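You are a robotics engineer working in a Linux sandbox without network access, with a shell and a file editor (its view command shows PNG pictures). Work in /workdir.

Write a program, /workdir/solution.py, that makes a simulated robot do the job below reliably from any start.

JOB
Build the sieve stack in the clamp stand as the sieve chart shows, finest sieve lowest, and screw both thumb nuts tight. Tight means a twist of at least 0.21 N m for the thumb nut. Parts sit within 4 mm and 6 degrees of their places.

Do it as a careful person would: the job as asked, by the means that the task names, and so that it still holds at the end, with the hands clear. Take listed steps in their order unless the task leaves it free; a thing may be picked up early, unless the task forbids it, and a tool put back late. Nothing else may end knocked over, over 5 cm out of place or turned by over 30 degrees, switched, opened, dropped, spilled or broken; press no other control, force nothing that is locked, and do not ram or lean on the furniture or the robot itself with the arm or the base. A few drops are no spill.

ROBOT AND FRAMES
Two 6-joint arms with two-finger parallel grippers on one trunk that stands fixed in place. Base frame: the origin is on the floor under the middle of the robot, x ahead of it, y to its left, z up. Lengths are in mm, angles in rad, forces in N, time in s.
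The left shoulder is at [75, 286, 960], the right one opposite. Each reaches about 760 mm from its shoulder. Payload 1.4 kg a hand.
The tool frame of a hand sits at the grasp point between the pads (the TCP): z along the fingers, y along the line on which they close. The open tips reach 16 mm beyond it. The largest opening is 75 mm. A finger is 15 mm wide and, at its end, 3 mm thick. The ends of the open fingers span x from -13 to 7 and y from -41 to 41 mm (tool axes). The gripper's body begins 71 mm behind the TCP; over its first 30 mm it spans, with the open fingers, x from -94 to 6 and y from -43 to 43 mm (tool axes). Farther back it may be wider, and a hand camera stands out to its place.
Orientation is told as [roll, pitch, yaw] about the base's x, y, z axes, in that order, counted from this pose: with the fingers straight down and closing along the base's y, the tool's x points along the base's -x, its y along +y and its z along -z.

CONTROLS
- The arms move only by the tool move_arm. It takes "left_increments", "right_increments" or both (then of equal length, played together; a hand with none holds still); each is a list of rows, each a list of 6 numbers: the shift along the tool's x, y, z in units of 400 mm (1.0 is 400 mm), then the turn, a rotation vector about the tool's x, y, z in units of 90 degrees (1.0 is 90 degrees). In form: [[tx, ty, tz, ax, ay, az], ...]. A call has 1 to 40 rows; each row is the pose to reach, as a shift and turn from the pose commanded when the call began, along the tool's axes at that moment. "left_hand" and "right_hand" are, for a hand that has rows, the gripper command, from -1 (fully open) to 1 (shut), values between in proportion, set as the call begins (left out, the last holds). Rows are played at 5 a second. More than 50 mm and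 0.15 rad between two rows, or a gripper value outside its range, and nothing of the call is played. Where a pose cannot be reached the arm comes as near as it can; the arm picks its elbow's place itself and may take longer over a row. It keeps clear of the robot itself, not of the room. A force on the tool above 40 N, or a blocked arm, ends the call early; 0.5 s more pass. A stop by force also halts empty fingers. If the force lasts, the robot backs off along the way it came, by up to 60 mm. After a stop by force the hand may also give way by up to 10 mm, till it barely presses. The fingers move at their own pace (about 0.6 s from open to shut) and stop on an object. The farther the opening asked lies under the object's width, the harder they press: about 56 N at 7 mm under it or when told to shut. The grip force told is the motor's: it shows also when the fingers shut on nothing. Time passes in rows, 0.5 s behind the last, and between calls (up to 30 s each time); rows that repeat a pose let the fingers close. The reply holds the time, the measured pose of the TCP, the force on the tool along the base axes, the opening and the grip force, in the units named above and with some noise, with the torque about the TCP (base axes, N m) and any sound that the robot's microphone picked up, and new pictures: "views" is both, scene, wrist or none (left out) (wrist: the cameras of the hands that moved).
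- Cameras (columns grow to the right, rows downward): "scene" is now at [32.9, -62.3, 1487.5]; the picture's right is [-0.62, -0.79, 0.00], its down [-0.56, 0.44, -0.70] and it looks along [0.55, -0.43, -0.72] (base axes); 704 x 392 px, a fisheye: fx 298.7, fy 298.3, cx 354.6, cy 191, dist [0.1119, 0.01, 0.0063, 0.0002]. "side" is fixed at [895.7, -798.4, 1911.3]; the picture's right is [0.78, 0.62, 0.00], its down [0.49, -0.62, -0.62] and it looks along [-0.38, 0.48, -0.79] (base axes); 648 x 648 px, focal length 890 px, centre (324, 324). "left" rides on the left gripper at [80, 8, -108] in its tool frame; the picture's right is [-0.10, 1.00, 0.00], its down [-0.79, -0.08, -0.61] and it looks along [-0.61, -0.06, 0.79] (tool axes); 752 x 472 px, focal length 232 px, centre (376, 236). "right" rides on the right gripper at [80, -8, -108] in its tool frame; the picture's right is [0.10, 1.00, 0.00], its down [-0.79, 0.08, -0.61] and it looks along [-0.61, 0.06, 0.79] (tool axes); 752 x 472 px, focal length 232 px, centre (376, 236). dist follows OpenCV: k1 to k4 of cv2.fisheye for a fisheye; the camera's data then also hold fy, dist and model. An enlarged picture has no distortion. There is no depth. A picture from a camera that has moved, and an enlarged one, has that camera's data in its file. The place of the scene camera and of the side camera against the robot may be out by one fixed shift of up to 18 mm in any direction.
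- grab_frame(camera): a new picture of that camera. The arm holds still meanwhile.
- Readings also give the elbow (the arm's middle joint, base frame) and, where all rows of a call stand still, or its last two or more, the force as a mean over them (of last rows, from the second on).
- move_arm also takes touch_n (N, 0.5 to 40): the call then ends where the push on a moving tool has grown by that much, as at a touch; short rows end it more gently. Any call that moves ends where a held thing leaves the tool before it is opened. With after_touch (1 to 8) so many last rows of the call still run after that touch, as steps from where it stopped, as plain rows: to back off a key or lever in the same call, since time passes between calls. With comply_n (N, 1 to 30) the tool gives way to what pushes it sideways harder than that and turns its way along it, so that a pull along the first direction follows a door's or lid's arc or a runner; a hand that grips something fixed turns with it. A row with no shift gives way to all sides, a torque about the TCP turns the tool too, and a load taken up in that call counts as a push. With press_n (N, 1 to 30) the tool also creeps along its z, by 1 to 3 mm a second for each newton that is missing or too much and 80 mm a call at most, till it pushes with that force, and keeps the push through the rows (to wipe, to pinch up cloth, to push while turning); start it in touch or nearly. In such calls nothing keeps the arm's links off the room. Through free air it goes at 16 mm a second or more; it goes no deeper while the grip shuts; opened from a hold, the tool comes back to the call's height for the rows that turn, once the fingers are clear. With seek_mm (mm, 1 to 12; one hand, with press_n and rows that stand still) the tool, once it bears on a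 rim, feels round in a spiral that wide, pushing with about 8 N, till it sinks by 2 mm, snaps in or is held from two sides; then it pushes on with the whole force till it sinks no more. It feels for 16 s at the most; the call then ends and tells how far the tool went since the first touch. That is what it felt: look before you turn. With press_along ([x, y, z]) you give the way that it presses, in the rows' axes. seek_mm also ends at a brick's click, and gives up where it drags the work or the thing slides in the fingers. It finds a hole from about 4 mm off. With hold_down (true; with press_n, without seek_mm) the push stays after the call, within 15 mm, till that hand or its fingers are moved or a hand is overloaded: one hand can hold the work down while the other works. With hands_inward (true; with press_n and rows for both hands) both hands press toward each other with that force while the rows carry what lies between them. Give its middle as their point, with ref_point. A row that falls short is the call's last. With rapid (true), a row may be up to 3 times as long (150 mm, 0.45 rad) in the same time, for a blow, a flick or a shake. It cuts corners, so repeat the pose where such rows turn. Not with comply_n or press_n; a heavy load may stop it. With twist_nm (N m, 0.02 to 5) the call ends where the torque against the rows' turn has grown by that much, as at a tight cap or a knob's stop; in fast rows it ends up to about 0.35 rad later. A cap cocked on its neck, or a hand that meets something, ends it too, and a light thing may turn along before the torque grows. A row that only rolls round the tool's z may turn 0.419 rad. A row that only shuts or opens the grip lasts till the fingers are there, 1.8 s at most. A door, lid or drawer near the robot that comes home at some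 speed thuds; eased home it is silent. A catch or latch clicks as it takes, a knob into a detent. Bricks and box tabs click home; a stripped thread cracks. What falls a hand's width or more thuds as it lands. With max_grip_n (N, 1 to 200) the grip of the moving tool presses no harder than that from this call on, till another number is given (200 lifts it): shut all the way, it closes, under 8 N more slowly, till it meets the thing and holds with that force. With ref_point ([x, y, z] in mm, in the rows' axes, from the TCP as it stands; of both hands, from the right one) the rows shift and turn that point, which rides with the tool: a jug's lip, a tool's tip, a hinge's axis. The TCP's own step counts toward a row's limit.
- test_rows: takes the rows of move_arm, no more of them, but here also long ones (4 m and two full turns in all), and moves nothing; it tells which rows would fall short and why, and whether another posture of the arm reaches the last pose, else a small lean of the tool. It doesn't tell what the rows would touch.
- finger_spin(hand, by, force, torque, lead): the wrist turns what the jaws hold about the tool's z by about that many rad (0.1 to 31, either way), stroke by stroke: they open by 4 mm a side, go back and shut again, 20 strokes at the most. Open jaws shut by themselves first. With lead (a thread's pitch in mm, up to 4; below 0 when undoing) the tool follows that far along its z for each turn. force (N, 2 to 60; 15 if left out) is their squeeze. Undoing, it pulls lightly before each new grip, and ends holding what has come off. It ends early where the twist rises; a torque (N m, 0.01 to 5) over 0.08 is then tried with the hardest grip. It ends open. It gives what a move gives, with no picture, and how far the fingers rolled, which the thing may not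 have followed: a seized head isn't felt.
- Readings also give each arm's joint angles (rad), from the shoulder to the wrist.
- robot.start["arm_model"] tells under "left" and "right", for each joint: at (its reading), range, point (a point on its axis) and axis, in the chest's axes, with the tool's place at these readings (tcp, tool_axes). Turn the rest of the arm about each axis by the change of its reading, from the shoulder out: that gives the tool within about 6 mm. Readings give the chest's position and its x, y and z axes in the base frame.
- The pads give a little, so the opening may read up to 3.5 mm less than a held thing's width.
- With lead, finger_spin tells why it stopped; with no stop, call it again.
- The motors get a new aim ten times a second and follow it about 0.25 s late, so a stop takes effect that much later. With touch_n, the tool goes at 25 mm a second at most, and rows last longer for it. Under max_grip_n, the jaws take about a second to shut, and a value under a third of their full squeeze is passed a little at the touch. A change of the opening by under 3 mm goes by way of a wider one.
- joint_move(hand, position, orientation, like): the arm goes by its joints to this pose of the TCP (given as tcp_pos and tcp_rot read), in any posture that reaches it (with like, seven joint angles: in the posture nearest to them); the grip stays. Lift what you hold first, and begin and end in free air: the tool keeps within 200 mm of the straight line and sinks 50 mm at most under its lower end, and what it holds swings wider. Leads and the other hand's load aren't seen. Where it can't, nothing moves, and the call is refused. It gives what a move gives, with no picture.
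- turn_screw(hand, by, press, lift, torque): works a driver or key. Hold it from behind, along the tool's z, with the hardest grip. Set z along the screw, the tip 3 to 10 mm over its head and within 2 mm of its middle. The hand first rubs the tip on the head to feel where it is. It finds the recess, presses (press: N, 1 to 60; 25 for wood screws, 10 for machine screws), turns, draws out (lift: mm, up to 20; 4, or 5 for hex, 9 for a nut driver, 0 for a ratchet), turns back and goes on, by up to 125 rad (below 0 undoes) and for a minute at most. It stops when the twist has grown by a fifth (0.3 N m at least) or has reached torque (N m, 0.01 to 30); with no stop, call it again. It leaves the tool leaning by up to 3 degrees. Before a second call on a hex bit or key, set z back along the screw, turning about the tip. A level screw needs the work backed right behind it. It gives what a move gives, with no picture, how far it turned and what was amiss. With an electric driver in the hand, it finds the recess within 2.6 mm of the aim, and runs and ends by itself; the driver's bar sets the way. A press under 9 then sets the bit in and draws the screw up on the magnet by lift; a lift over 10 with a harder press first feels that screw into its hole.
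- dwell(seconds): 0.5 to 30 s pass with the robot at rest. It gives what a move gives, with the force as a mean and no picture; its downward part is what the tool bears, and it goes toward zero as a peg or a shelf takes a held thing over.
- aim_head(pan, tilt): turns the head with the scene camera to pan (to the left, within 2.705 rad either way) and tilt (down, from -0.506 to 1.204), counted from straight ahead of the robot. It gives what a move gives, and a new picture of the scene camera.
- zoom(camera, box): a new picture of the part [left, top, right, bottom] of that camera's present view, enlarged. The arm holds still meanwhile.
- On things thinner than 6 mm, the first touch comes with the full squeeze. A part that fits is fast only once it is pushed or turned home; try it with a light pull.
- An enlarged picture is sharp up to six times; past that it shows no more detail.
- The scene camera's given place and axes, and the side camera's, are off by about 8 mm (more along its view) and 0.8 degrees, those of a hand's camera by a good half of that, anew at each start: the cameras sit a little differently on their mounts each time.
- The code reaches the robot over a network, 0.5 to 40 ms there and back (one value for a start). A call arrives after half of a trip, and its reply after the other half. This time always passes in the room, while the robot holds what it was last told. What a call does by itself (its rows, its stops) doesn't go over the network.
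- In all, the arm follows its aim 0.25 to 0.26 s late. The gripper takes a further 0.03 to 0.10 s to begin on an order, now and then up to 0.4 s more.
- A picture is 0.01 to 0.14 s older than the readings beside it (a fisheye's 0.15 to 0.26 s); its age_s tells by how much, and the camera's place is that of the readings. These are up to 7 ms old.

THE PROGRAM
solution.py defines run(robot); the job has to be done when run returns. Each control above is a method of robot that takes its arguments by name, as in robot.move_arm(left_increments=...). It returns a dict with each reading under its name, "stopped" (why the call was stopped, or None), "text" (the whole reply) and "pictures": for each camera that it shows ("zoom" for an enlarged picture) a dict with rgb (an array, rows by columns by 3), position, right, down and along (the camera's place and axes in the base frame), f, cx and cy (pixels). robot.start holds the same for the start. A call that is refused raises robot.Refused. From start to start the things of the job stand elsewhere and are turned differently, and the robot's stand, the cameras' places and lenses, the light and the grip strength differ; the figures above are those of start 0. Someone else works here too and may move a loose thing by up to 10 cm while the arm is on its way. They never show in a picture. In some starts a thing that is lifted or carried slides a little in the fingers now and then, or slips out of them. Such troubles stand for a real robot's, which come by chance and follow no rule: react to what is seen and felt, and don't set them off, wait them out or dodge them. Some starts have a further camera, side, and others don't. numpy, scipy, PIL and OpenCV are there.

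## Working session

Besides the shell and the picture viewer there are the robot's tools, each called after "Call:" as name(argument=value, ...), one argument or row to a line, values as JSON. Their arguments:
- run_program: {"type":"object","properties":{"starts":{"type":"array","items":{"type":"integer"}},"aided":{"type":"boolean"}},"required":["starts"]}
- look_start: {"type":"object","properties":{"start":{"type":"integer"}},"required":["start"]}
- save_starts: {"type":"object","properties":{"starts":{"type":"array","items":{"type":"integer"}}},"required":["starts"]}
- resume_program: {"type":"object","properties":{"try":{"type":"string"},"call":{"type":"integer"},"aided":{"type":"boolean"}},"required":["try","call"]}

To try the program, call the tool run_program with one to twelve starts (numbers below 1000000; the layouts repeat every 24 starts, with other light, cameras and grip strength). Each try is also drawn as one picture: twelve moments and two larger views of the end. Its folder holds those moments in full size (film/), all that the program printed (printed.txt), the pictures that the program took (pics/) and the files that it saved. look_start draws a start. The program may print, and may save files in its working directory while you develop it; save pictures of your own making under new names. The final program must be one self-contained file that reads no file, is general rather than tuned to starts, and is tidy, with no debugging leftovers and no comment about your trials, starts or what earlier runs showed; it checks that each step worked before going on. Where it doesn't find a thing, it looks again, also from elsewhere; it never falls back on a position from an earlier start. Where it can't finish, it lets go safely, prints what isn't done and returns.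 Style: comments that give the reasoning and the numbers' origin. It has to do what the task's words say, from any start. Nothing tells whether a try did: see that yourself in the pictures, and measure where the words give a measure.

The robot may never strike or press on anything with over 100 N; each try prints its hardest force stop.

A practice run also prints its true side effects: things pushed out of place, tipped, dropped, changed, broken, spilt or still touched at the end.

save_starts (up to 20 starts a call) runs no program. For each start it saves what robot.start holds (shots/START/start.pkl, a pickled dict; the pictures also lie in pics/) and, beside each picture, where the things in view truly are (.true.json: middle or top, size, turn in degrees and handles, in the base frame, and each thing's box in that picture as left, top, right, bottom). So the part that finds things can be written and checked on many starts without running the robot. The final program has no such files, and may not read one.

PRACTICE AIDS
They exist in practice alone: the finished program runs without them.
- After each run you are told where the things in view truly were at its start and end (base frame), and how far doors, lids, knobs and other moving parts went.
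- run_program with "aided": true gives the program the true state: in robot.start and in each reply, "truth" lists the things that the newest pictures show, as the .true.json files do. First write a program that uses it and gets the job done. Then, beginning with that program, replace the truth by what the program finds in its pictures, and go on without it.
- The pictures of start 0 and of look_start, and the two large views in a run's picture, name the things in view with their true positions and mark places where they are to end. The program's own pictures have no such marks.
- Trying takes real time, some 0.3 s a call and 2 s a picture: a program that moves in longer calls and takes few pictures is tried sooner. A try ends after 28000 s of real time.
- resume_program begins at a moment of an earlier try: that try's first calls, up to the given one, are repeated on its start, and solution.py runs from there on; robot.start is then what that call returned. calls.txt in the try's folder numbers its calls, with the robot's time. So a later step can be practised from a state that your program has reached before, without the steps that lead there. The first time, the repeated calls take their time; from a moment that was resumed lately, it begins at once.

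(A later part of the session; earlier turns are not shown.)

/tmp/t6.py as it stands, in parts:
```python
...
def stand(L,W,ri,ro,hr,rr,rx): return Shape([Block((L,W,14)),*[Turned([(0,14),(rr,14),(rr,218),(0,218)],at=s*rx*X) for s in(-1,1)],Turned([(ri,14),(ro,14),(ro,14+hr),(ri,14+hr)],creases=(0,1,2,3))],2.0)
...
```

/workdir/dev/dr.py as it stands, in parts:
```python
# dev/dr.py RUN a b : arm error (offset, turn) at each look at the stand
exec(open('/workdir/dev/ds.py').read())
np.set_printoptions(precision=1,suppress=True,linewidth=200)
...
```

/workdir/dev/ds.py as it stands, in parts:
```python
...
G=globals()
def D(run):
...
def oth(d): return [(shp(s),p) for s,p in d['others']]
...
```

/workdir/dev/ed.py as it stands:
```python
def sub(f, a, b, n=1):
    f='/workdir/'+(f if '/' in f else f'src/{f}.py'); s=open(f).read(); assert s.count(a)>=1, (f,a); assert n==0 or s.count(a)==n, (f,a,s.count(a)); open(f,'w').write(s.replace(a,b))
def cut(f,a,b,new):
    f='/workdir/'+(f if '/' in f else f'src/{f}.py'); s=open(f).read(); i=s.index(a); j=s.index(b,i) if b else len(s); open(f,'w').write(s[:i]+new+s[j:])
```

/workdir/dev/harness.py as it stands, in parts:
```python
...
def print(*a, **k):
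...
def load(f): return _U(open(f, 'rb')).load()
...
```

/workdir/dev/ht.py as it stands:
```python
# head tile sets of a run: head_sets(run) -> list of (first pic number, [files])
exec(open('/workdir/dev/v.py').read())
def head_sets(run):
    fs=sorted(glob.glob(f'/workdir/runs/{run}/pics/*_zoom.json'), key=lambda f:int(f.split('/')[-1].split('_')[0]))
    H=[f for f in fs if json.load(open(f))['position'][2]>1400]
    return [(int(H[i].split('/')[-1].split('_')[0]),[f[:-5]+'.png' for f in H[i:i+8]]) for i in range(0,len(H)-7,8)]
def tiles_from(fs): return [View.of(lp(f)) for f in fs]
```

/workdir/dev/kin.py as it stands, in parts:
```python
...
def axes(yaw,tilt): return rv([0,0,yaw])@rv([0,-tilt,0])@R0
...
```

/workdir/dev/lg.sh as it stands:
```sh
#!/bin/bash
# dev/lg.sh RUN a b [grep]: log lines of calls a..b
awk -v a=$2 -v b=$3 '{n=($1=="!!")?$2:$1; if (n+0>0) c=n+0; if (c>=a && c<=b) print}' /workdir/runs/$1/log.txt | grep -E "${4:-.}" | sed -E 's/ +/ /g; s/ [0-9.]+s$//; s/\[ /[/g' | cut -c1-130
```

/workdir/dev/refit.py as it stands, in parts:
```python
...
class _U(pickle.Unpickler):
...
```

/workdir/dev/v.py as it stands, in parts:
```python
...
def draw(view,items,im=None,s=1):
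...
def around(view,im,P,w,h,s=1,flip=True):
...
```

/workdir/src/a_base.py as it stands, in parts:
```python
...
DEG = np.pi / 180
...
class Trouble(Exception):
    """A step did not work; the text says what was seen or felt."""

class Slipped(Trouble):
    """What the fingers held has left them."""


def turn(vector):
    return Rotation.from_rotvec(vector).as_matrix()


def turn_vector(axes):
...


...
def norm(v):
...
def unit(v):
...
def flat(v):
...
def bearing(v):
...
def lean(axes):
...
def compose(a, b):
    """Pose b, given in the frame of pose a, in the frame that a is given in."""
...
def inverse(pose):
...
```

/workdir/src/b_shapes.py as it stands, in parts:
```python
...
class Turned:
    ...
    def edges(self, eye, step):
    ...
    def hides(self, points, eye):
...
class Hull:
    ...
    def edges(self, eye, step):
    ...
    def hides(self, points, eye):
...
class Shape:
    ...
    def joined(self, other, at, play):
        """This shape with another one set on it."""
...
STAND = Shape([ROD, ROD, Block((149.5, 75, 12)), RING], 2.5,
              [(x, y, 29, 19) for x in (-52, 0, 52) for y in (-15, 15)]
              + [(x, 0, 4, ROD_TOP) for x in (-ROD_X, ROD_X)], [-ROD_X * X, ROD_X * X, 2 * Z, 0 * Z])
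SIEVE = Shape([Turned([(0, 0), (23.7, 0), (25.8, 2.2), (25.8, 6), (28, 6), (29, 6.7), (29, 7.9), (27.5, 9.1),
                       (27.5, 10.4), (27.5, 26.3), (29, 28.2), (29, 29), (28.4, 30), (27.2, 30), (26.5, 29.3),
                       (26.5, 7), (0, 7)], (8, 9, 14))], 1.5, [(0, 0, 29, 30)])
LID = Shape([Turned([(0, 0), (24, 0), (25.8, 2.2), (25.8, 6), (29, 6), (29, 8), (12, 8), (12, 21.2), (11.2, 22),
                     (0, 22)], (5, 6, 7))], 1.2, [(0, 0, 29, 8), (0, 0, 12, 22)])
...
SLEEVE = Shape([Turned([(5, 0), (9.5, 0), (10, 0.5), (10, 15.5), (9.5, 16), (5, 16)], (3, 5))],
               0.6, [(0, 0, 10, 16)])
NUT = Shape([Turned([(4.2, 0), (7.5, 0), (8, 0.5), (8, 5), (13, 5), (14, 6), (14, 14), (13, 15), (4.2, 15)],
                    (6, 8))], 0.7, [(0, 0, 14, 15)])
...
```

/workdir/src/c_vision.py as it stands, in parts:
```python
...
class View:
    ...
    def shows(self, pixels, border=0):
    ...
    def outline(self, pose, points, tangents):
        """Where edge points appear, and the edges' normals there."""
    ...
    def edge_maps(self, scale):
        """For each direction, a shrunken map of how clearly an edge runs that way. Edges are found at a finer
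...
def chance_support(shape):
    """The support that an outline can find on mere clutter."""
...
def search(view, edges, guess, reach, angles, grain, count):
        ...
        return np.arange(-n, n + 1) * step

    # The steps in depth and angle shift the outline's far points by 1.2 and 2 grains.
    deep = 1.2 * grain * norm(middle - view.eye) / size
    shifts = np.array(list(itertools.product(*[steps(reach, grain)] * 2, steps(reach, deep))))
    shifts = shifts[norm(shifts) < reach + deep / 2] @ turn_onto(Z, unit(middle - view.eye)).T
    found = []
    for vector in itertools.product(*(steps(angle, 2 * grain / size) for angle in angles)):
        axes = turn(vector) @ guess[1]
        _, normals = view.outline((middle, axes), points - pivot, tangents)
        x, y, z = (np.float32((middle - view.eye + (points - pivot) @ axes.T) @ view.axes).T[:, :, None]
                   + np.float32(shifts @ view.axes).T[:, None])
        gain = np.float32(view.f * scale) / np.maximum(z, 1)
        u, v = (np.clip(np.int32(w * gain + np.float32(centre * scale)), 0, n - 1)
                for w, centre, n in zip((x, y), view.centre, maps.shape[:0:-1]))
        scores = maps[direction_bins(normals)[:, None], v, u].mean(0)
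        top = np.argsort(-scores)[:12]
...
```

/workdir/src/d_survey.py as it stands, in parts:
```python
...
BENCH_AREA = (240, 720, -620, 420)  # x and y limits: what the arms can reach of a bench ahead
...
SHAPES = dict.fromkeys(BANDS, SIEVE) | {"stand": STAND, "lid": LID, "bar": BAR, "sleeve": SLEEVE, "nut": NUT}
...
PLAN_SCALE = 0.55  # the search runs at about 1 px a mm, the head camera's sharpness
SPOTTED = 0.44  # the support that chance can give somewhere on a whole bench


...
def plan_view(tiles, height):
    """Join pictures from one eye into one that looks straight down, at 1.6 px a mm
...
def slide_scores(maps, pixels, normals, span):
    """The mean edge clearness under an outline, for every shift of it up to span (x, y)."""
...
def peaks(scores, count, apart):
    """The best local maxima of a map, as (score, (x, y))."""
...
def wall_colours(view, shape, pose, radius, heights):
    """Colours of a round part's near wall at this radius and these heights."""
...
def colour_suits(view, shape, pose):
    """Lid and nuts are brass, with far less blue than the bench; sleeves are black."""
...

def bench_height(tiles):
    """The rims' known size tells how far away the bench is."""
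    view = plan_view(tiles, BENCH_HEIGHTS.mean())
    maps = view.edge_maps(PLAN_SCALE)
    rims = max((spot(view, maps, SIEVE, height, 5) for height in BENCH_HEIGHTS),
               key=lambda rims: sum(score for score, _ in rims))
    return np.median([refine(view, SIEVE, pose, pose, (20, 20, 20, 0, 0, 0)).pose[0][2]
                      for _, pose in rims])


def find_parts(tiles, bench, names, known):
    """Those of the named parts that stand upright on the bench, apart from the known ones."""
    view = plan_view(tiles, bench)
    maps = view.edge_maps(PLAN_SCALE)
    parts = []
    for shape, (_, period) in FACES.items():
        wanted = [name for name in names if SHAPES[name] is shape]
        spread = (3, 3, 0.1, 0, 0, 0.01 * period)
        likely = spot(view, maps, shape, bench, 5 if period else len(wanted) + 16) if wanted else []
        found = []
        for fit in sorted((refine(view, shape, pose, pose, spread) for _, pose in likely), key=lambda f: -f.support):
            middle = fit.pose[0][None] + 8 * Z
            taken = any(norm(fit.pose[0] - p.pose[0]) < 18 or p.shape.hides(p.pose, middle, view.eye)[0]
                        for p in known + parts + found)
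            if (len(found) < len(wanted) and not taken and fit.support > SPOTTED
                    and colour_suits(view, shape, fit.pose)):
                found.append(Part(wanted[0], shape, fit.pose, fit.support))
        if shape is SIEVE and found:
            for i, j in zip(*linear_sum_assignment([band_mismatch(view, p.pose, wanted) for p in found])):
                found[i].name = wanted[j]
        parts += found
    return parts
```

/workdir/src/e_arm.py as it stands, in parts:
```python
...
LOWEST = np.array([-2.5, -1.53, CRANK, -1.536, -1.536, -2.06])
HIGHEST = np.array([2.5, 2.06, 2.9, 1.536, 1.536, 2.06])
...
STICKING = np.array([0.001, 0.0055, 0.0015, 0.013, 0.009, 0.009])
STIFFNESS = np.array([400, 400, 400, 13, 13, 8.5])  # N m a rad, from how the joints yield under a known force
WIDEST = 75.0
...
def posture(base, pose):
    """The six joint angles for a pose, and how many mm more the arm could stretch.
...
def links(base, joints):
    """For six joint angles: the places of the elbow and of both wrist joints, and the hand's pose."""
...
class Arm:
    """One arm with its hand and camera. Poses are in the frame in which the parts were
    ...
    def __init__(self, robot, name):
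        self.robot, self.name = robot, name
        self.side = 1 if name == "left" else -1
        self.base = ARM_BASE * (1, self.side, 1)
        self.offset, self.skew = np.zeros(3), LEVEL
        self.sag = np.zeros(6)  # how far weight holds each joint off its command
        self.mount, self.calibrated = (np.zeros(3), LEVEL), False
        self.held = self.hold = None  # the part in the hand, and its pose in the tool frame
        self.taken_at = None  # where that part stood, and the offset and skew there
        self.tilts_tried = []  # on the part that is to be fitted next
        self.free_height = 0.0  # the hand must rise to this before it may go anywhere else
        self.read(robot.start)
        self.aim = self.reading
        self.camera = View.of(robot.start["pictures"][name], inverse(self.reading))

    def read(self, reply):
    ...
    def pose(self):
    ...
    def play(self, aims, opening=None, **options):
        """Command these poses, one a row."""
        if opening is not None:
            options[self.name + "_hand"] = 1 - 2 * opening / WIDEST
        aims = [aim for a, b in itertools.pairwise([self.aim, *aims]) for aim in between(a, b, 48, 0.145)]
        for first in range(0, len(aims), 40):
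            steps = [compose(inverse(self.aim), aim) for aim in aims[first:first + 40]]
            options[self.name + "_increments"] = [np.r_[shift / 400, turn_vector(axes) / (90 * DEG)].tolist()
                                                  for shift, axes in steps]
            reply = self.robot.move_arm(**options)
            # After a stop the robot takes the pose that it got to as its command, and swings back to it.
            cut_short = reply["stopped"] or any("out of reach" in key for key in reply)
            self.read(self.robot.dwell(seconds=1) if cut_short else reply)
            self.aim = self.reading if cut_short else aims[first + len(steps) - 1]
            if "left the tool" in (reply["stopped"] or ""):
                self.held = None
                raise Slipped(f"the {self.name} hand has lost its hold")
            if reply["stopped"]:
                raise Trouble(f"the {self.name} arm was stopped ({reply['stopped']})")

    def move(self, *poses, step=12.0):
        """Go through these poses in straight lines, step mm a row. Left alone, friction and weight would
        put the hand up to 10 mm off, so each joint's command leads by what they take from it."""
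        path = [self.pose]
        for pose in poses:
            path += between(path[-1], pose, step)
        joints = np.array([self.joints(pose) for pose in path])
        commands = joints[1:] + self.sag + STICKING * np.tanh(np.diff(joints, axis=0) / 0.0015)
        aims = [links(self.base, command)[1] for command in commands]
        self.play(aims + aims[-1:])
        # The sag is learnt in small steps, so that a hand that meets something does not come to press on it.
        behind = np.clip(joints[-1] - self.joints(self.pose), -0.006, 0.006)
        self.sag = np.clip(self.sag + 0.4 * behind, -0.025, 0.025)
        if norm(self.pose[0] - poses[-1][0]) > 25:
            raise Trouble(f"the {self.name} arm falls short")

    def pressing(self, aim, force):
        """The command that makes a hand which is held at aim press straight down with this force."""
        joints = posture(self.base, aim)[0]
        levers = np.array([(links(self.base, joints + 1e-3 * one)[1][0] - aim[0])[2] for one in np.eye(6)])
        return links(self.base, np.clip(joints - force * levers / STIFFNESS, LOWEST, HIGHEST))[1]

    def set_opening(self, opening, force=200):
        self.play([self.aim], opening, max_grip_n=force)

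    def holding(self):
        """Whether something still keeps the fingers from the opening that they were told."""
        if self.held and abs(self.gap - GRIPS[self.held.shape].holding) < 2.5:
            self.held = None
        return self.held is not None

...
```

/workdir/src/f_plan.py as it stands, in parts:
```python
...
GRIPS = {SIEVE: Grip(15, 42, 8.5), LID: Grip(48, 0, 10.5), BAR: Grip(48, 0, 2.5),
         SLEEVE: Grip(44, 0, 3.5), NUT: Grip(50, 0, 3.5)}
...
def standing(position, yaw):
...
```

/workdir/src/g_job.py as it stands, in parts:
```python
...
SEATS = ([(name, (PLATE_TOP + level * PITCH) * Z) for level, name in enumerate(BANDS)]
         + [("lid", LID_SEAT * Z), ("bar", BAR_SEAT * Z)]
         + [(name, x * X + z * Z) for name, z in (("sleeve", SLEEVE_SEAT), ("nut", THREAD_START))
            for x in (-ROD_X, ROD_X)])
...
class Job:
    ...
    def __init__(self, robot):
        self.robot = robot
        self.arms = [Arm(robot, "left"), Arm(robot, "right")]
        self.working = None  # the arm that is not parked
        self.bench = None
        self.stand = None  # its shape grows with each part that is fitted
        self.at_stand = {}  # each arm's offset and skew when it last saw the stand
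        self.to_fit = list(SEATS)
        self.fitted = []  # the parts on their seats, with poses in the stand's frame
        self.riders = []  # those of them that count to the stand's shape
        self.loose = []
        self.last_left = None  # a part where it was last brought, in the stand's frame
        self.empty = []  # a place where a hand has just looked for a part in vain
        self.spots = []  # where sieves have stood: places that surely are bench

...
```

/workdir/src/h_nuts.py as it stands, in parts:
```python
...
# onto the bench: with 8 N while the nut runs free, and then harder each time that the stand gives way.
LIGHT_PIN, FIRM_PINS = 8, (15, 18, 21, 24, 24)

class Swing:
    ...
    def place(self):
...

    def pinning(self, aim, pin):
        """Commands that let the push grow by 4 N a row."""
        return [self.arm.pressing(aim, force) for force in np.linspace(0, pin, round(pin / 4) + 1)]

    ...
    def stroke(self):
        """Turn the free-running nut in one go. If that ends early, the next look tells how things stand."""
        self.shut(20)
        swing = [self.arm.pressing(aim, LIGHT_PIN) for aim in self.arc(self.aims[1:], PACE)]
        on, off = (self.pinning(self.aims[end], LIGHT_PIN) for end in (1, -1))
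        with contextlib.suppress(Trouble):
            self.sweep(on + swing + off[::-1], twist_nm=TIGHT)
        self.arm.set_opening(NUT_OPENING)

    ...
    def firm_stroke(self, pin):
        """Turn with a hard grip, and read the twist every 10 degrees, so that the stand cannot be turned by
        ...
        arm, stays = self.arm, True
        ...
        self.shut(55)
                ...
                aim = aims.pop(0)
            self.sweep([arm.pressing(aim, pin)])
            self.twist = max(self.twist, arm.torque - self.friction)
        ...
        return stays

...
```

```bash
cd /workdir; ls runs/041_start191 | grep -v -E "^f[0-9]|^state"; grep -E "!! (58|131) " runs/041_start191/log.txt | cut -c1-400; cat > /tmp/t2.py <<'E'
exec(open('/workdir/dev/refit.py').read().split("if __name__")[0])
np.set_printoptions(precision=1,legacy='1.25',suppress=True)
M=_U(open('/workdir/runs/041_start191/moves.pkl','rb')).load()
for n,a,aim,rd,gap,F,T,k in M:
    if a=='right' and n<200 or 50<n<62 or 124<n<134: print(n,a[0],rd[0],'c',aim[0]-rd[0],turn_vector(aim[1]@rd[1].T)/DEG,gap,F,k)
E
python3 /tmp/t2.py | sed -E 's/ +/ /g; s/\[ /[/g'; dev/lg.sh 041_start191 48 58; dev/lg.sh 041_start191 121 131
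```

```text
calls.txt
film
film.png
fits.pkl
log.txt
moves.pkl
pics
printed.txt
solution.py
  !! 58 stopped in row 3 (left hand): the force on the tool passed its limit at 40 N (the readings are from after the stop); the commanded pose is now the measured one []
  !! 131 stopped in row 1 (left hand): the force on the tool passed its limit at 40 N (the readings are from after the stop); the commanded pose is now the measured one []
2 r [168.8 -452.4 998.6] c [3.2 1.2 1.5] [-0.3 -0.5 -0.6] 75.0 [0.4, -1.4, 0.5] (11, 0.0)
17 r [169. -452.2 998.6] c [3. 1. 1.5] [-0.3 -0.4 -0.5] 75.0 [-0.7, -0.2, 0.0] (1, 0.0)
20 r [369. 18.5 944.6] c [2.3 -0.6 1.3] [-0.5 -0.9 -0. ] 75.0 [-0.6, -2.0, 0.0] (22, 0.2)
24 r [168.2 -447.1 999.7] c [-1.8 -1.7 0.6] [-0.1 0.9 0.5] 75.0 [-0.8, 1.4, -1.7] (22, 0.1)
51 l [511.9 -0.6 840.8] c [-0.4 -2.2 0.9] [-0.5 0. 0.2] 35.9 [-0.9, 1.2, -1.2] (2, 0.0)
53 l [510.3 -3.1 840.6] c [-0.2 0.9 -0.2] [0.1 0.2 0.6] 35.9 [-0.6, 2.2, -0.8] (2, 0.0)
55 l [511.8 -3.3 837.5] c [2.1 -1.5 -0.3] [-0. -0.4 -0.7] 35.6 [-0.4, 0.2, 0.5] (2, 0.1)
56 l [511.7 -3.4 834.6] c [2.7 0.6 -2.3] [0.3 -0.7 -0.1] 35.6 [-1.9, 1.8, 5.3] (2, 0.0)
60 l [513.5 2.2 843.9] c [0.8 -1. 6.4] [0.1 -0.2 -0. ] 35.8 [1.3, -1.9, -2.4] (3, 0.1)
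61 l [435.1 21.8 847.9] c [4.3 -4. 7.7] [-0.7 -0.8 0.6] 35.8 [1.8, -1.1, -1.6] (9, 0.1)
76 r [170.9 -451.2 999.3] c [0.5 -3.2 0.1] [-0.6 0.1 -0.2] 75.0 [-0.5, 1.7, -0.8] (2, 0.1)
90 r [373. 18.1 945. ] c [-0.7 -0.8 1.5] [-0.7 -0.5 0.2] 75.0 [0.7, 0.6, 0.2] (22, 0.0)
94 r [168.8 -443.7 999. ] c [-2.6 -4.8 1.7] [-0.2 0.8 0.8] 75.0 [-0.3, 1.4, -1.2] (22, 0.0)
125 l [389.2 143.3 842.2] c [3.4 0.9 1.1] [0.5 -0.8 -0.4] 14.7 [-0.8, 0.1, 0.3] (4, 0.0)
127 l [390.1 143.3 813.3] c [1.1 -0.3 1.1] [0.3 0.1 -0.3] 14.7 [-1.0, -0.3, 2.8] (5, 0.1)
129 l [392.8 142.4 813.4] c [-1.5 0.4 -0.8] [0.9 1.1 -0.8] 14.7 [-0.9, 0.9, 2.8] (2, 0.0)
133 l [396.3 141. 867.8] c [1.6 -1. 5. ] [-0.2 -0.8 -0.4] 33.5 [1.1, -0.9, -2.5] (6, 0.0)
148 r [171.7 -448.2 998. ] c [-1.3 -6.6 1.8] [-0.7 0.5 0.5] 75.0 [-1.4, -0.3, 0.4] (2, 0.0)
162 r [376.2 18.9 947.4] c [-2.6 -3. -0.9] [-0.5 -0.2 0.9] 75.0 [-1.4, -2.6, -0.4] (22, 0.0)
166 r [170. -445.4 1000.6] c [-3.7 -4.6 0.1] [-0.3 1.3 1.1] 75.0 [-0.9, 2.0, -1.1] (22, 0.0)
195 r [169.4 -445.5 1000.7] c [-3.1 -4.5 0. ] [-0.6 1. 0.9] 15.0 [-0.5, 1.3, -0.3] (1, 0.1)
197 r [459.2 -319.4 860.4] c [-1.9 -2.1 -2.5] [-0.3 -0.3 1.2] 15.0 [-3.0, 0.7, -0.1] (15, 0.2)
199 r [465.5 -322.3 831.6] c [-2.5 -2.7 -3.5] [-1. 0.5 0.9] 15.0 [-0.5, -0.5, 1.8] (4, 0.1)
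 48 STAND r7 s0.53 d [-2.1 -0.6 -1.2] a [0.3 -0.2 0.4]
 48 STAND r20 s0.49 d [-1.8 -0.5 -1.1] a [0.3 -1.2 0.2]
 48 SIEVE r3 s0.78 d [0.2 -0. -0.1] a [-0. -0.2 0. ]
 48 miss [1.8 0.6 11.8] lean 0.2 gap 35.8 true [2. 0.8 12. ] tilt 1 yaw -149.0 stand [515.0, 10.0] -90.0 0
 52 STAND r7 s0.51 d [-0.9 -1.6 0.4] a [-0.1 -0.1 -0.1]
 52 STAND r20 s0.51 d [-0.9 -1.6 0.4] a [-0.1 -0.1 -0.1]
 52 SIEVE r3 s0.78 d [0. -0. -0.] a [-0. -0.1 -0. ]
 52 miss [1. 1.8 10. ] lean 0.1 gap 35.9 true [1. 1.8 10. ] tilt 0 yaw -149.0 stand [515.0, 10.0] -90.0 0
 54 STAND r7 s0.48 d [0.7 0.4 0.2] a [0.1 0.1 -0.9]
 54 STAND r20 s0.48 d [0.8 0.4 0.2] a [0. 0.1 -0.9]
 54 SIEVE r3 s0.75 d [0.1 0. -0.1] a [-0. -0.1 0. ]
 54 miss [-0.9 -1. 9.9] lean 0.3 gap 35.9 true [-0. -1.2 10. ] tilt 0 yaw -149.0 stand [515.0, 10.0] -90.0 0
 56 lowered [0.2 -1.1 2.7] cmd [2.7 0.6 -2.3]
 57 STAND r7 s0.53 d [2.6 2.7 -1.7] a [-0.1 0.3 0.7]
 57 STAND r20 s0.53 d [2.4 2.6 -1.5] a [-0. 0.4 0.6]
 57 SIEVE r3 s0.75 d [0.2 -0. -0.1] a [-0. -0.2 0. ]
 57 miss [-1.9 -4.1 5.3] lean 0.7 gap 35.6 true [-0. -4.2 5. ] tilt 0 yaw -150.0 stand [515.0, 10.0] -90.0 0
 !! 58 stopped in row 3 (left hand): the force on the tool passed its limit at 40 N (the readings are from after the stop); the co
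 121 STAND r12 s0.58 d [-4.7 -3.2 2.3] a [-0.2 0.5 -0. ]
 121 SIEVE r6 s0.77 d [-0.8 -0.2 -0.1] a [0.1 -0.6 0. ]
== checkpoint 121 t 248 wall 566
121 t=248 PICK 0.125 mm sieve [400.7 160.3 795.4] left tilt 42 yaw -22/-8 ease 13
 124 SIEVE r25 s0.60 d [1.5 3.6 -1.5] a [1.3 -1.4 -0. ]
 126 SIEVE r7 s0.56 d [-0.9 0.1 -0.7] a [0.3 -0.2 0. ]
 128 SIEVE r5 s0.59 d [3.1 -1.4 0.1] a [-0.2 0.1 -0. ]
 130 SIEVE r5 s0.60 d [0.2 0.1 0. ] a [-0. 0.1 -0. ]
 !! 131 stopped in row 1 (left hand): the force on the tool passed its limit at 40 N (the readings are from after the stop); the c
```

```bash
cd /workdir; grep -l "left the tool" runs/*/log.txt | while read f; do echo -n "$f: "; grep -E "left the tool|lost its hold" $f | cut -c1-60 | tr '\n' '|'; echo; done; for r in 179 183 185; do n=$(grep "left the tool" runs/041_start$r/log.txt | tail -1 | awk '{print $2}'); dev/lg.sh 041_start$r $((n-14)) $n | tail -8; done; cat > /tmp/t2.py <<'E'
exec(open('/workdir/dev/refit.py').read().split("if __name__")[0])
np.set_printoptions(precision=1,legacy='1.25',suppress=True)
import re
for r in (179,183,185):
  for m in re.findall(r'!! (\d+) .*left the tool',open(f'/workdir/runs/041_start{r}/log.txt').read()):
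    M=_U(open(f'/workdir/runs/041_start{r}/moves.pkl','rb')).load(); m=int(m)
    for n,a,aim,rd,gap,F,T,k in M:
        if m-5<n<m+3: print(n,a[0],rd[0],gap,F,k)
    print()
E
python3 /tmp/t2.py | sed -E 's/ +/ /g; s/\[ /[/g'
```

```text
runs/031_start51/log.txt:   !! 1054 stopped in row 6 (right hand): the held thing left|1054 Could not fit the nut: the right arm was stopped (stopp|
runs/031_start54/log.txt:   !! 361 stopped in row 1 (right hand): the held thing left |361 Could not fit the bar: the right arm was stopped (stoppe|
runs/034_start53/log.txt:   !! 670 stopped in row 26 (right hand): the held thing left|676 Could not run the right nut down: the right arm was stop|  !! 854 stopped in row 7 (right hand): the held thing left |857 Could not screw the left nut tight: the right arm was st|
runs/036_start55/log.txt:   !! 917 stopped in row 5 (left hand): the held thing left t|  !! 966 stopped in row 12 (left hand): the held thing left |
runs/037_start61/log.txt:   !! 516 stopped in row 19 (right hand): the held thing left|
runs/039_start135/log.txt:   !! 461 stopped in row 6 (right hand): the held thing left |462 Could not fit the bar: the right hand has lost its hold.|
runs/039_start138/log.txt:   !! 387 stopped in row 6 (right hand): the held thing left |388 Could not fit the bar: the right hand has lost its hold.|
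runs/041_start179/log.txt:   !! 519 stopped in row 6 (right hand): the held thing left |520 Could not fit the nut: the right hand has lost its hold.|
runs/041_start183/log.txt:   !! 502 stopped in row 6 (right hand): the held thing left |503 Could not fit the nut: the right hand has lost its hold.|
runs/041_start185/log.txt:   !! 283 stopped in row 8 (right hand): the held thing left |284 Could not fit the lid: the right hand has lost its hold.|  !! 743 stopped in row 10 (right hand): the held thing left|744 Could not fit the nut: the right hand has lost its hold.|
 508 NUT r6 s0.82 d [-1.1 -0.5 0.5] a [0.1 -0.2 -0. ]
== checkpoint 508 t 699 wall 1192
508 t=699 PICK nut [415.3 -196.5 788.2] right tilt 46 yaw 16/36 ease 14
 511 NUT r25 s0.68 d [3.9 0.3 1.1] a [-0.2 -0.6 -0. ]
 513 NUT r7 s0.61 d [-2.9 0.3 -1.5] a [-0.2 0.5 -0. ]
 515 NUT r5 s0.73 d [-0.3 0.8 -0.1] a [-0. 0. -0.]
 516 NUT r5 s0.74 d [-0.3 -0.1 -0.3] a [-0. 0.1 -0. ]
 !! 519 stopped in row 6 (right hand): the held thing left the tool; the commanded pose is now the measured one []
 491 NUT r6 s0.85 d [-1.3 -0.7 0.4] a [0. -0.2 -0. ]
== checkpoint 491 t 679 wall 1226
491 t=679 PICK nut [464.2 -252.2 787.6] right tilt 50 yaw 7/53 ease 14
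 494 NUT r25 s0.65 d [-2.9 4.8 -0.5] a [0.7 0.5 0. ]
 496 NUT r7 s0.63 d [-1. 1.5 0.2] a [0.2 0. 0. ]
 498 NUT r5 s0.77 d [0.2 -0.2 -0.4] a [-0.1 -0.1 0. ]
 499 NUT r5 s0.78 d [-0.2 -0.1 -0.1] a [-0. 0. -0.]
 !! 502 stopped in row 6 (right hand): the held thing left the tool; the commanded pose is now the measured one []
 732 NUT r25 s0.68 d [7.6 -8.6 -0.8] a [-1.8 -1.3 -0. ]
 734 NUT r7 s0.56 d [-1. -1.2 -0.2] a [-0.4 0.1 -0. ]
 736 NUT r5 s0.69 d [-0.6 -0.4 -0.2] a [0.3 0.1 0. ]
 738 NUT r5 s0.63 d [0. -0.3 1.2] a [0. -0. -0.]
 742 NUT r6 s0.77 d [-1.9 0.1 -2.6] a [0. 0.3 -0. ]
 held gap 26.2 hold [12. 0.1 16.8] offset [-14.4 0.9 21.5] skew [-2. 4.2 1.1]
 !! 743 stopped in row 10 (right hand): the held thing left the tool; the commanded pose is now the measured one [('heard', 'thud'
517 r [416.6 -204.5 796.8] 27.4 [0.7, 0.5, 1.8] (1, 8.2)
518 r [416.9 -205.1 796.6] 26.1 [-1.0, -0.2, 2.1] (1, 55.9)
521 r [172.5 -450.4 1000.5] 0.0 [-1.3, 0.7, -0.7] (23, 43.2)

500 r [458.5 -238.7 781.8] 26.7 [0.3, -0.8, 0.6] (1, 8.7)
501 r [458.5 -238.9 781.7] 26.3 [-0.1, 0.5, -0.1] (1, 52.5)
504 r [167.3 -447.4 1000.3] 0.1 [0.0, 0.9, -1.3] (17, 42.2)

279 r [429.1 -214.8 813.6] 23.4 [-1.1, -0.5, -0.4] (1, 5.8)
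280 r [428.8 -214.2 813.5] 22.5 [-1.7, -0.1, 1.7] (1, 51.1)
281 r [427.2 -214.5 868.6] 22.5 [-0.4, 0.0, -2.8] (6, 51.3)
285 r [174.2 -449.7 998.3] 0.0 [-1.1, -0.1, -1.1] (16, 40.3)

739 r [531.8 -315.4 809.1] 26.9 [1.8, 0.6, 0.1] (1, 7.1)
740 r [531.8 -315.1 809.4] 26.2 [2.6, -0.4, -0.1] (1, 48.4)
741 r [531.5 -315.1 860.7] 26.2 [0.7, -0.3, -1.2] (6, 48.8)
745 r [170.1 -450.6 995.7] 0.0 [-1.4, 1.9, -1.8] (19, 40.2)
```

```bash
cd /workdir
cat > /tmp/e.py <<'E'
exec(open('/workdir/dev/ed.py').read())
# --- arm ---
sub('e_arm','''        self.robot, self.name = robot, name
''','''        self.robot, self.name, self.other = robot, name, None
''')
sub('e_arm','''        self.taken_at = None  # where that part stood, and the offset and skew there
''','''        self.openings = None  # the one that frees that part, and the one that holds it
        self.taken_at = None  # where that part stood, and the offset and skew there
''')
sub('e_arm','''            # After a stop the robot takes the pose that it got to as its command, and swings back to it.
''','''            # After a stop both arms take the pose that they are in as their command, and swing back to it.
''')
sub('e_arm','''            if "left the tool" in (reply["stopped"] or ""):
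                self.held = None
                raise Slipped(f"the {self.name} hand has lost its hold")
            if reply["stopped"]:
                raise Trouble''','''            if reply["stopped"]:
                self.other.read(reply)
                self.other.aim = self.other.reading
                if "left the tool" in reply["stopped"]:
                    self.held = None
                    raise Trouble(f"the {self.name} hand has lost its hold")
                raise Trouble''')
sub('a_base','''

class Slipped(Trouble):
    """What the fingers held has left them."""
''','')
cut('e_arm','''        # The sag is learnt in small steps''','''        if norm(self.pose[0] - poses[-1][0]) > 25:''','''        # The sag is learnt in small steps, so that a hand that meets something does not come to press on it.
        sag = self.sag + 0.4 * np.clip(joints[-1] - self.joints(self.pose), -0.006, 0.006)
        self.sag = np.clip(sag, -MOST_SAG, MOST_SAG)
        # More than that shows that a stop has left the robot with another command than was thought.
        error = compose(inverse(aims[-1]), links(self.base, commands[-1] + self.sag - sag)[1])
        self.aim = compose(self.aim, error)
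''')
sub('e_arm','''STIFFNESS = np''','''MOST_SAG = STICKING + 0.01
STIFFNESS = np''')
cut('e_arm','''    def pressing(''','''    def set_opening''','''    def pressing(self, aim, force):
        """The command that makes a hand which is held at aim push with this force."""
        joints = posture(self.base, aim)[0]
        levers = np.array([links(self.base, joints + 1e-3 * one)[1][0] - aim[0] for one in np.eye(6)])
        return links(self.base, np.clip(joints + levers @ force / STIFFNESS, LOWEST, HIGHEST))[1]

''')
sub('e_arm','abs(self.gap - GRIPS[self.held.shape].holding) < 2.5','abs(self.gap - self.openings[1]) < 2.5')
sub('g_job','''        self.arms = [Arm(robot, "left"), Arm(robot, "right")]
''','''        self.arms = left, right = Arm(robot, "left"), Arm(robot, "right")
        left.other, right.other = right, left
''')
# --- pin ---
sub('h_nuts','''    def pinning(self, aim, pin):
        """Commands that let the push grow by 4 N a row."""
        return [self.arm.pressing(aim, force) for''','''    def pinned(self, aim, pin):
        """The command that presses the nut toward the middle of the stand's foot, so that all its corners
        bear. A pressing arm draws back by a fifth of its push, so as much is added the other way."""
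        inward = self.job.stand.pose[0] - self.place()[0]
        return self.arm.pressing(aim, pin * (0.2 * unit(flat(aim[0] - self.arm.base)) - inward / inward[2]))

    def pinning(self, aim, pin):
        """Commands that let the push grow by 4 N a row."""
        return [self.pinned(aim, force) for''')
sub('h_nuts','self.arm.pressing(aim, LIGHT_PIN)','self.pinned(aim, LIGHT_PIN)')
sub('h_nuts','arm.pressing(aim, pin)])','self.pinned(aim, pin)])')
sub('h_nuts','(15, 18, 21, 24, 24)','(15, 17, 19, 21, 21)')
E
python3 /tmp/e.py; grep -n "Slipped" src/*.py dev/*.py; cat dev/pinf.py; python3 dev/pinf.py 041 2>&1 | cut -c1-200 | tail -22
```

```text
# net force under the pin, by arm and heading relative to the arm's plane
exec(open('/workdir/dev/refit.py').read().split("if __name__")[0])
np.set_printoptions(precision=1,suppress=True,legacy='1.25',linewidth=200)
import re,glob,collections
T=collections.defaultdict(list); A=collections.defaultdict(list)
for d in [g for r in sys.argv[1:] for g in sorted(glob.glob(f'/workdir/runs/{r}*'))]:
    M=_U(open(d+'/moves.pkl','rb')).load(); R=[int(l.split()[0]) for l in open(d+'/log.txt') if 'rehearsed' in l]
    for m in M:
        n,name,aim,rd,gap,F,Tq,(k,g)=m
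        if R and n>R[0] and 23<gap<30 and F[2]>7 and k==2:
            r=max(x for x in R if x<n); reh=[x for x in M if x[0]<r and x[1]==name][-6:]
            ys=[heading(x[3][1]) for x in reh][::-1]; y=heading(rd[1])
            art=np.array([np.interp(y,ys,[x[5][i] for x in reh][::-1]) for i in range(3)])
            b=bearing(rd[0]-ARM_BASE*(1,1 if name=='left' else -1,1)); Rm=turn(-Z*b)
            drop=(rd[0]-aim[0])[2]
            key=(name[0],'hi' if F[2]>16.5 else 'lo',int(round((y-b)/DEG/20))*20)
            T[key].append(Rm@(np.array(F)-art)); A[key].append(Rm@art)
for k in sorted(T): print(k,len(T[k]),np.mean(T[k],0),np.std(T[k],0),'art',np.mean(A[k],0),np.std(A[k],0))
('l', 'hi', 60) 8 [ 1.9  1.  18.6] [1.  0.5 0.8] art [ 2.9 -1.8  0.3] [0.5 0.2 0.2]
('l', 'lo', -60) 40 [ 5.2 -0.5 13.4] [1.4 1.  1. ] art [-4.  -1.8 -1. ] [0.6 0.3 0.3]
('l', 'lo', -40) 45 [ 4.4 -0.1 13.2] [1.3 0.9 0.9] art [-3.4 -1.3 -0.7] [0.3 0.2 0.3]
('l', 'lo', -20) 43 [ 4.3 -0.3 13.2] [2.2 1.  1.7] art [-2.6 -0.6 -0.5] [1.  0.4 0.5]
('l', 'lo', 0) 45 [ 3.6  0.1 12. ] [1.7 0.9 1.3] art [ 1.1 -0.9 -0.2] [1.7 0.4 0.5]
('l', 'lo', 20) 48 [ 1.3  0.5 12.1] [1.2 0.7 0.9] art [ 3.4 -0.8 -0.1] [0.4 0.4 0.2]
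('l', 'lo', 40) 34 [ 1.   0.6 12. ] [0.8 0.9 1.3] art [ 3.7 -0.9  0.4] [0.5 0.4 0.4]
('l', 'lo', 60) 6 [ 0.5  1.4 12.5] [0.4 0.3 1.4] art [ 3.9 -1.7  0.4] [0.1 0.  0.1]
('r', 'hi', -60) 16 [ 1.5 -0.6 20.4] [0.9 0.9 0.8] art [-2.2 -0.9 -0.3] [0.5 0.4 0.6]
('r', 'hi', -40) 10 [ 3.8 -1.8 19.5] [2.4 1.2 0.8] art [-2.5 -0.4 -0.5] [0.3 0.3 0.5]
('r', 'hi', -20) 17 [ 5.8 -1.7 18.9] [1.2 1.  0.7] art [-2.2 -0.4 -0.8] [0.5 0.5 0.3]
('r', 'hi', 0) 18 [ 4.3 -0.7 19.6] [0.9 0.9 0.9] art [ 0.5 -0.5 -0.3] [1.3 0.2 0.5]
('r', 'hi', 20) 27 [ 2.9  0.  19.3] [1.3 1.  0.8] art [ 2.3 -1.   0.1] [0.5 0.4 0.3]
('r', 'hi', 40) 23 [ 2.3  0.8 19.1] [1.5 1.  0.9] art [ 2.7 -1.2  0.2] [0.6 0.4 0.4]
('r', 'hi', 60) 10 [ 1.1  1.7 18.5] [0.6 0.5 0.6] art [ 3.4 -1.9  0.2] [0.2 0.1 0.1]
('r', 'lo', -60) 13 [ 4.2 -0.3 14.4] [1.3 0.7 1.3] art [-3.4 -2.1 -1.3] [0.7 0.3 0.5]
('r', 'lo', -40) 24 [ 4.  -1.1 13.2] [1.8 0.9 1.2] art [-2.7 -0.7 -0.7] [0.4 0.6 0.3]
('r', 'lo', -20) 21 [ 4.1 -0.6 13.5] [2.7 0.9 1.5] art [-2.8 -0.4 -0.5] [0.6 0.3 0.3]
('r', 'lo', 0) 28 [ 3.4  0.1 12.8] [1.4 0.9 1. ] art [ 0.5 -0.6 -0.5] [1.6 0.2 0.2]
('r', 'lo', 20) 20 [ 1.7  0.7 12.8] [1.4 0.8 1.2] art [ 3.1 -0.9 -0.1] [0.8 0.3 0.3]
('r', 'lo', 40) 21 [ 1.4  0.9 11.9] [1.6 0.9 1. ] art [ 3.3 -1.3  0.2] [1.5 0.2 0.3]
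('r', 'lo', 60) 6 [ 4.9 -0.6 11. ] [0.6 0.8 0.8] art [-0.3 -0.2  0.1] [0.2 0.1 0. ]
```

```bash
cd /workdir; cat > /tmp/e.py <<'E'
exec(open('/workdir/dev/ed.py').read())
sub('c_vision','axes = turn(vector) @ guess[1]','axes = guess[1] @ turn(vector)')
sub('d_survey','''SPOTTED = 0.44  # the support that chance can give somewhere on a whole bench
''','''# The leans, in degrees, at which a round part that has fallen can come to rest.
RESTS = {SIEVE: (0, 90, 180), LID: (0, 142, 180), SLEEVE: (0, 90), NUT: (0, 42, 90, 180)}
''')
sub('d_survey','fit.support > SPOTTED','fit.support > chance_support(STAND if shape is STAND else NUT)')
open('/workdir/src/d_survey.py','a').write('''def resting(shape, axes, place):
    """The pose in which a round part with these axes touches the bench, with its middle over this place."""
    r, z = shape.bodies[0].start.T
    return place - flat(axes[:, 2]) * z.max() / 2 + (r * np.sin(lean(axes)) - z * axes[2, 2]).max() * Z, axes


def find_fallen(tiles, bench, shape, known, others=()):
    """The best fit of a round part that may lie in any way, apart from the known parts; None if there is none."""
    view = plan_view(tiles, bench)
    maps = view.edge_maps(PLAN_SCALE)
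    # Within a patch of this size the line of sight turns by 7 degrees only, so one outline serves for all of it.
    patch = (view.eye[2] - bench) / 4
    mm = (view.eye[2] - bench) / view.f / PLAN_SCALE
    span = np.full(2, int(patch / mm / 2) + 1)
    places = [np.array([x, y, bench]) for x in np.arange(*BENCH_AREA[:2], patch) + patch / 2
              for y in np.arange(*BENCH_AREA[2:], patch) + patch / 2]
    places = [p for p in places if any(t.shows(t.pixels(p), -patch / 2 * t.f / norm(p - t.eye)) for t in tiles)]
    fits = []
    for rest in RESTS[shape]:
        likely = []
        for place, yaw in itertools.product(places, np.arange(0, 360 if rest % 180 else 1, 15) * DEG):
            pose = resting(shape, turn(Z * yaw) @ turn(Y * rest * DEG), place)
            pixels, normals = view.outline(pose, *(column[::2] for column in shape.edges(pose, view.eye)[:2]))
            for score, at in peaks(slide_scores(maps, (pixels + 0.5) * PLAN_SCALE - 0.5, normals, span), 2, 5):
                likely.append((score, (pose[0] + view.axes[:, :2] @ (at - span) * mm, pose[1])))
        poses = (pose for _, pose in sorted(likely, key=lambda f: -f[0])
                 if not claimed(pose, known, view.eye) and colour_suits(view, shape, pose))
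        for pose in itertools.islice(poses, 5):
            tile = min(tiles, key=lambda t: norm(t.pixels(pose[0]) / t.rgb.shape[1::-1] - 0.5))
            fit = locate(tile, shape, pose, 5, (6 if rest % 180 else 2) * DEG, 0, others)
            # In doubt, it is taken to be upright.
            fits.append((fit.support - 0.03 * (rest > 0), fit))
    score, fit = max(fits, key=lambda f: f[0], default=(0, None))
    return fit if score > chance_support(NUT) else None


''')
sub('d_survey','''            middle = fit.pose[0][None] + 8 * Z
            taken = any(norm(fit.pose[0] - p.pose[0]) < 18 or p.shape.hides(p.pose, middle, view.eye)[0]
                        for p in known + parts + found)
            if (len(found) < len(wanted) and not taken and fit.support > chance_support(STAND if shape is STAND else NUT)
                    and colour_suits(view, shape, fit.pose)):
''','''            if (len(found) < len(wanted) and fit.support > (chance_support(STAND) if shape is STAND else SPOTTED)
                    and not claimed(fit.pose, known + parts + found, view.eye) and colour_suits(view, shape, fit.pose)):
''')
sub('d_survey','score > chance_support(NUT) else','score > SPOTTED else')
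sub('d_survey','''# The leans, in degrees''','''SPOTTED = 0.44  # the support that chance can give a small outline somewhere on a whole bench
# The leans, in degrees''')
sub('d_survey','''def bench_height(''','''def claimed(pose, parts, eye):
    """Whether what is seen at this pose belongs to one of these parts."""
    return any(norm(pose[0] - p.pose[0]) < 22 or p.shape.hides(p.pose, pose[0] + 8 * pose[1].T[2:], eye)[0]
               for p in parts)


def bench_height(''')
E
python3 /tmp/e.py; tail -c 300 src/d_survey.py | cat -A | tail -4; cat > /tmp/t1.py <<'E'
exec(open('/workdir/dev/ht.py').read())
exec(open('/workdir/dev/ds.py').read().replace("exec(open('/workdir/dev/v.py').read())",""))
_loc=locate; LOG=[]
def locate(*a): f=_loc(*a); LOG.append((round(lean(a[2][1])/DEG),f,a[0])); return f
def rep():
    o={}
    for l,f,v in LOG:
        if l not in o or f.support>o[l][0].support: o[l]=f,v
    LOG.clear(); return o
ims=[]
for run in ['041_start179','041_start183','041_start185']:
    S=head_sets(run); bench=bench_height(tiles_from(S[0][1])); T=tiles_from(S[-1][1])
    st=find_parts(T,bench,['stand'],[])[0]
    for nm,at in SEATS[:-1]: st.shape=st.shape.joined(SHAPES[nm],at,0)
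    st.pose=standing(st.pose[0],bearing(st.pose[1][:,0])%np.pi)
    for shape in (NUT,SLEEVE,LID,SIEVE):
        t=time.time(); f=find_fallen(T,bench,shape,[st]); o=rep(); print(run,'head',{l:(round(float(f.support),2),f.pose[0][:2].round().tolist()) for l,(f,v) in o.items()},round(time.time()-t))
        if shape in (NUT,SLEEVE) and o:
            f,v=max(o.values(),key=lambda x:x[0].support); ims.append(around(v,draw(v,[(shape,f.pose,[],(0,255,255))],s=3),f.pose[0],240,240,3,False))
    for d in [d for d in D(run) if d['shape']=='NUT' and d['reach']==25][:4]:
        t=time.time(); v=view(d); f=find_fallen([v],d['guess'][0][2],NUT,[],oth(d)); o=rep(); print('  hand',d['n'],{l:round(float(f.support),2) for l,(f,v) in o.items()},round(time.time()-t))
    if f: ims.append(around(v,draw(v,[(NUT,f.pose,[],(0,255,255))]),f.pose[0],240,240))
tile(ims,nc=3)
E
export OMP_NUM_THREADS=1 OPENBLAS_NUM_THREADS=1; python3 /tmp/t1.py
```

```text
    score, fit = max(fits, key=lambda f: f[0], default=(0, None))$
    return fit if score > SPOTTED else None$
$
$
041_start179 head {0: (0.74, [403.0, -261.0]), 42: (0.63, [404.0, -267.0]), 90: (0.51, [410.0, -268.0]), 180: (0.69, [405.0, -262.0])} 4
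041_start179 head {0: (0.4, [407.0, -260.0]), 90: (0.56, [685.0, -413.0])} 2
041_start179 head {0: (0.15, [400.0, -261.0]), 142: (0.44, [676.0, -111.0])} 3
041_start179 head {0: (0.33, [615.0, -122.0]), 90: (0.47, [620.0, -72.0]), 180: (0.37, [625.0, -123.0])} 3
  hand 476 {0: 0.69, 42: 0.23, 90: 0.33, 180: 0.49} 7
  hand 511 {0: 0.68, 42: 0.19, 90: 0.19, 180: 0.45} 10
  hand 542 {0: 0.46, 42: 0.24, 90: 0.24, 180: 0.59} 14
  hand 576 {0: 0.51, 42: 0.24, 90: 0.27, 180: 0.55} 10
041_start183 head {0: (0.62, [515.0, -317.0]), 42: (0.61, [518.0, -320.0]), 90: (0.55, [503.0, -310.0]), 180: (0.64, [518.0, -319.0])} 4
041_start183 head {0: (0.42, [518.0, -315.0]), 90: (0.52, [277.0, 128.0])} 2
041_start183 head {0: (0.17, [511.0, -316.0]), 142: (0.21, [518.0, -317.0])} 3
041_start183 head {0: (0.36, [671.0, -118.0]), 90: (0.53, [656.0, -106.0]), 180: (0.38, [656.0, -117.0])} 5
  hand 463 {0: 0.25, 42: 0.17, 90: 0.16, 180: 0.13} 12
  hand 494 {0: 0.12, 42: 0.09, 90: 0.13, 180: 0.14} 14
  hand 525 {0: 0.14, 42: 0.15, 90: 0.18, 180: 0.53} 7
  hand 550 {0: 0.36, 42: 0.12, 90: 0.15, 180: 0.4} 7
041_start185 head {42: (0.46, [647.0, -165.0]), 180: (0.44, [642.0, -159.0])} 6
041_start185 head {0: (0.42, [638.0, -161.0]), 90: (0.55, [255.0, 77.0])} 2
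041_start185 head {142: (0.39, [639.0, -159.0])} 3
041_start185 head {0: (0.26, [669.0, -99.0]), 90: (0.38, [637.0, -18.0]), 180: (0.31, [676.0, -89.0])} 4
  hand 732 {0: 0.3, 42: 0.12, 90: 0.17, 180: 0.17} 9
  hand 778 {0: 0.32, 42: 0.22, 90: 0.23, 180: 0.16} 14
```

View /tmp/s.png

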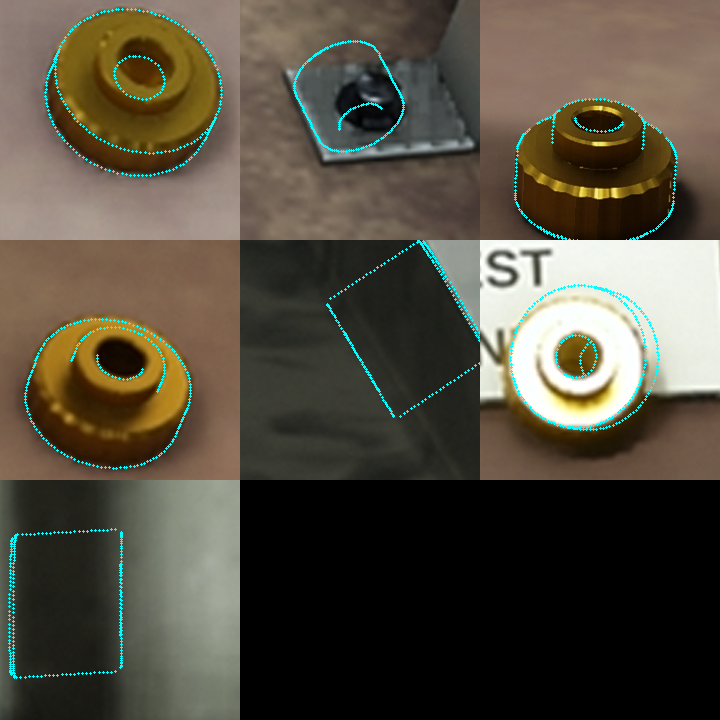

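```bash
cd /workdir; cat > /tmp/t3.py <<'E'
exec(open('/workdir/dev/ds.py').read())
for run in sorted(glob.glob('/workdir/runs/041_*')):
    run=run.split('/')[-1]; o=[]
    for nm,wall in (('NUT',(14,(8,10,12))),('LID',(12,(12,15,18))),('SLEEVE',(10,(5,8,11)))):
        for d in [d for d in D(run) if d['shape']==nm and d['reach']==25][:2]:
            c=np.median(wall_colours(view(d),G[nm],d['pose'],*wall),0); o.append(nm[0]+str(np.int32(c).tolist()).replace(' ',''))
    ds=[d for d in D(run) if d['shape']=='NUT' and d['file']]
    r=[]
    for sel in ([d for d in ds if d['reach']==2.5][::12],[d for d in ds if d['reach']==3][::3]):
        A=[]
        for d in sel:
            v=view(d); x=[]
            for cr in ((6,8),(0,1,4,6,8)):
                NUT.bodies[0].creases=cr; x.append(locate(v,NUT,d['guess'],d['reach'],d['tilt'],d['yaw'],oth(d)))
            A.append((x[0].support,x[1].support,norm(x[0].pose[0]-x[1].pose[0])))
        if A: r.append(np.mean(A,0))
    print(run[-3:],*o,*r)
E
export OMP_NUM_THREADS=1 OPENBLAS_NUM_THREADS=1; time python3 /tmp/t3.py
```

```text
173 N[65,34,4] N[71,39,6] L[57,31,4] S[5,5,4] S[14,13,11] [0.75 0.73 0.28] [0.81 0.81 0.  ]
174 N[59,28,3] N[91,48,6] L[80,41,5] S[14,11,9] S[12,9,7] [0.79 0.79 0.1 ] [0.86 0.86 0.  ]
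175 N[48,24,3] N[62,31,4] L[69,37,6] S[9,8,6] S[7,7,6] [0.79 0.8  0.18] [0.8 0.8 0. ]
179 N[53,27,2] N[61,33,4] L[51,27,3] S[8,7,6] S[11,12,10] [0.74 0.74 0.  ]
180 N[58,30,3] N[48,25,2] L[72,38,7] S[18,19,18] S[13,12,11] [0.8  0.8  0.15] [0.58 0.58 0.  ]
181 N[43,21,2] N[55,30,3] L[49,26,3] S[9,8,6] S[7,6,5] [0.75 0.75 0.17] [0.77 0.77 0.  ]
182 N[64,32,3] N[61,30,3] L[63,32,4] S[9,8,6] S[9,7,6] [0.8  0.79 0.11] [0.78 0.78 0.  ]
183 N[65,31,2] N[64,30,2] L[71,35,4] S[6,6,4] S[13,10,8] [0.9 0.9 0. ]
185 N[75,39,3] N[63,34,3] L[66,36,5] L[77,43,7] S[14,13,9] S[7,7,5] [0.83 0.83 0.  ]
188 N[51,27,2] N[54,32,4] L[52,29,4] S[7,6,5] S[10,9,7] [0.79 0.79 0.19] [0.84 0.84 0.  ]
189 N[35,15,1] N[37,16,1] L[37,17,1] S[5,4,3] S[4,3,2] [0.78 0.79 0.07] [0.79 0.79 0.  ]
191
real	1m7.652s
user	1m4.339s
sys	0m2.720s
```

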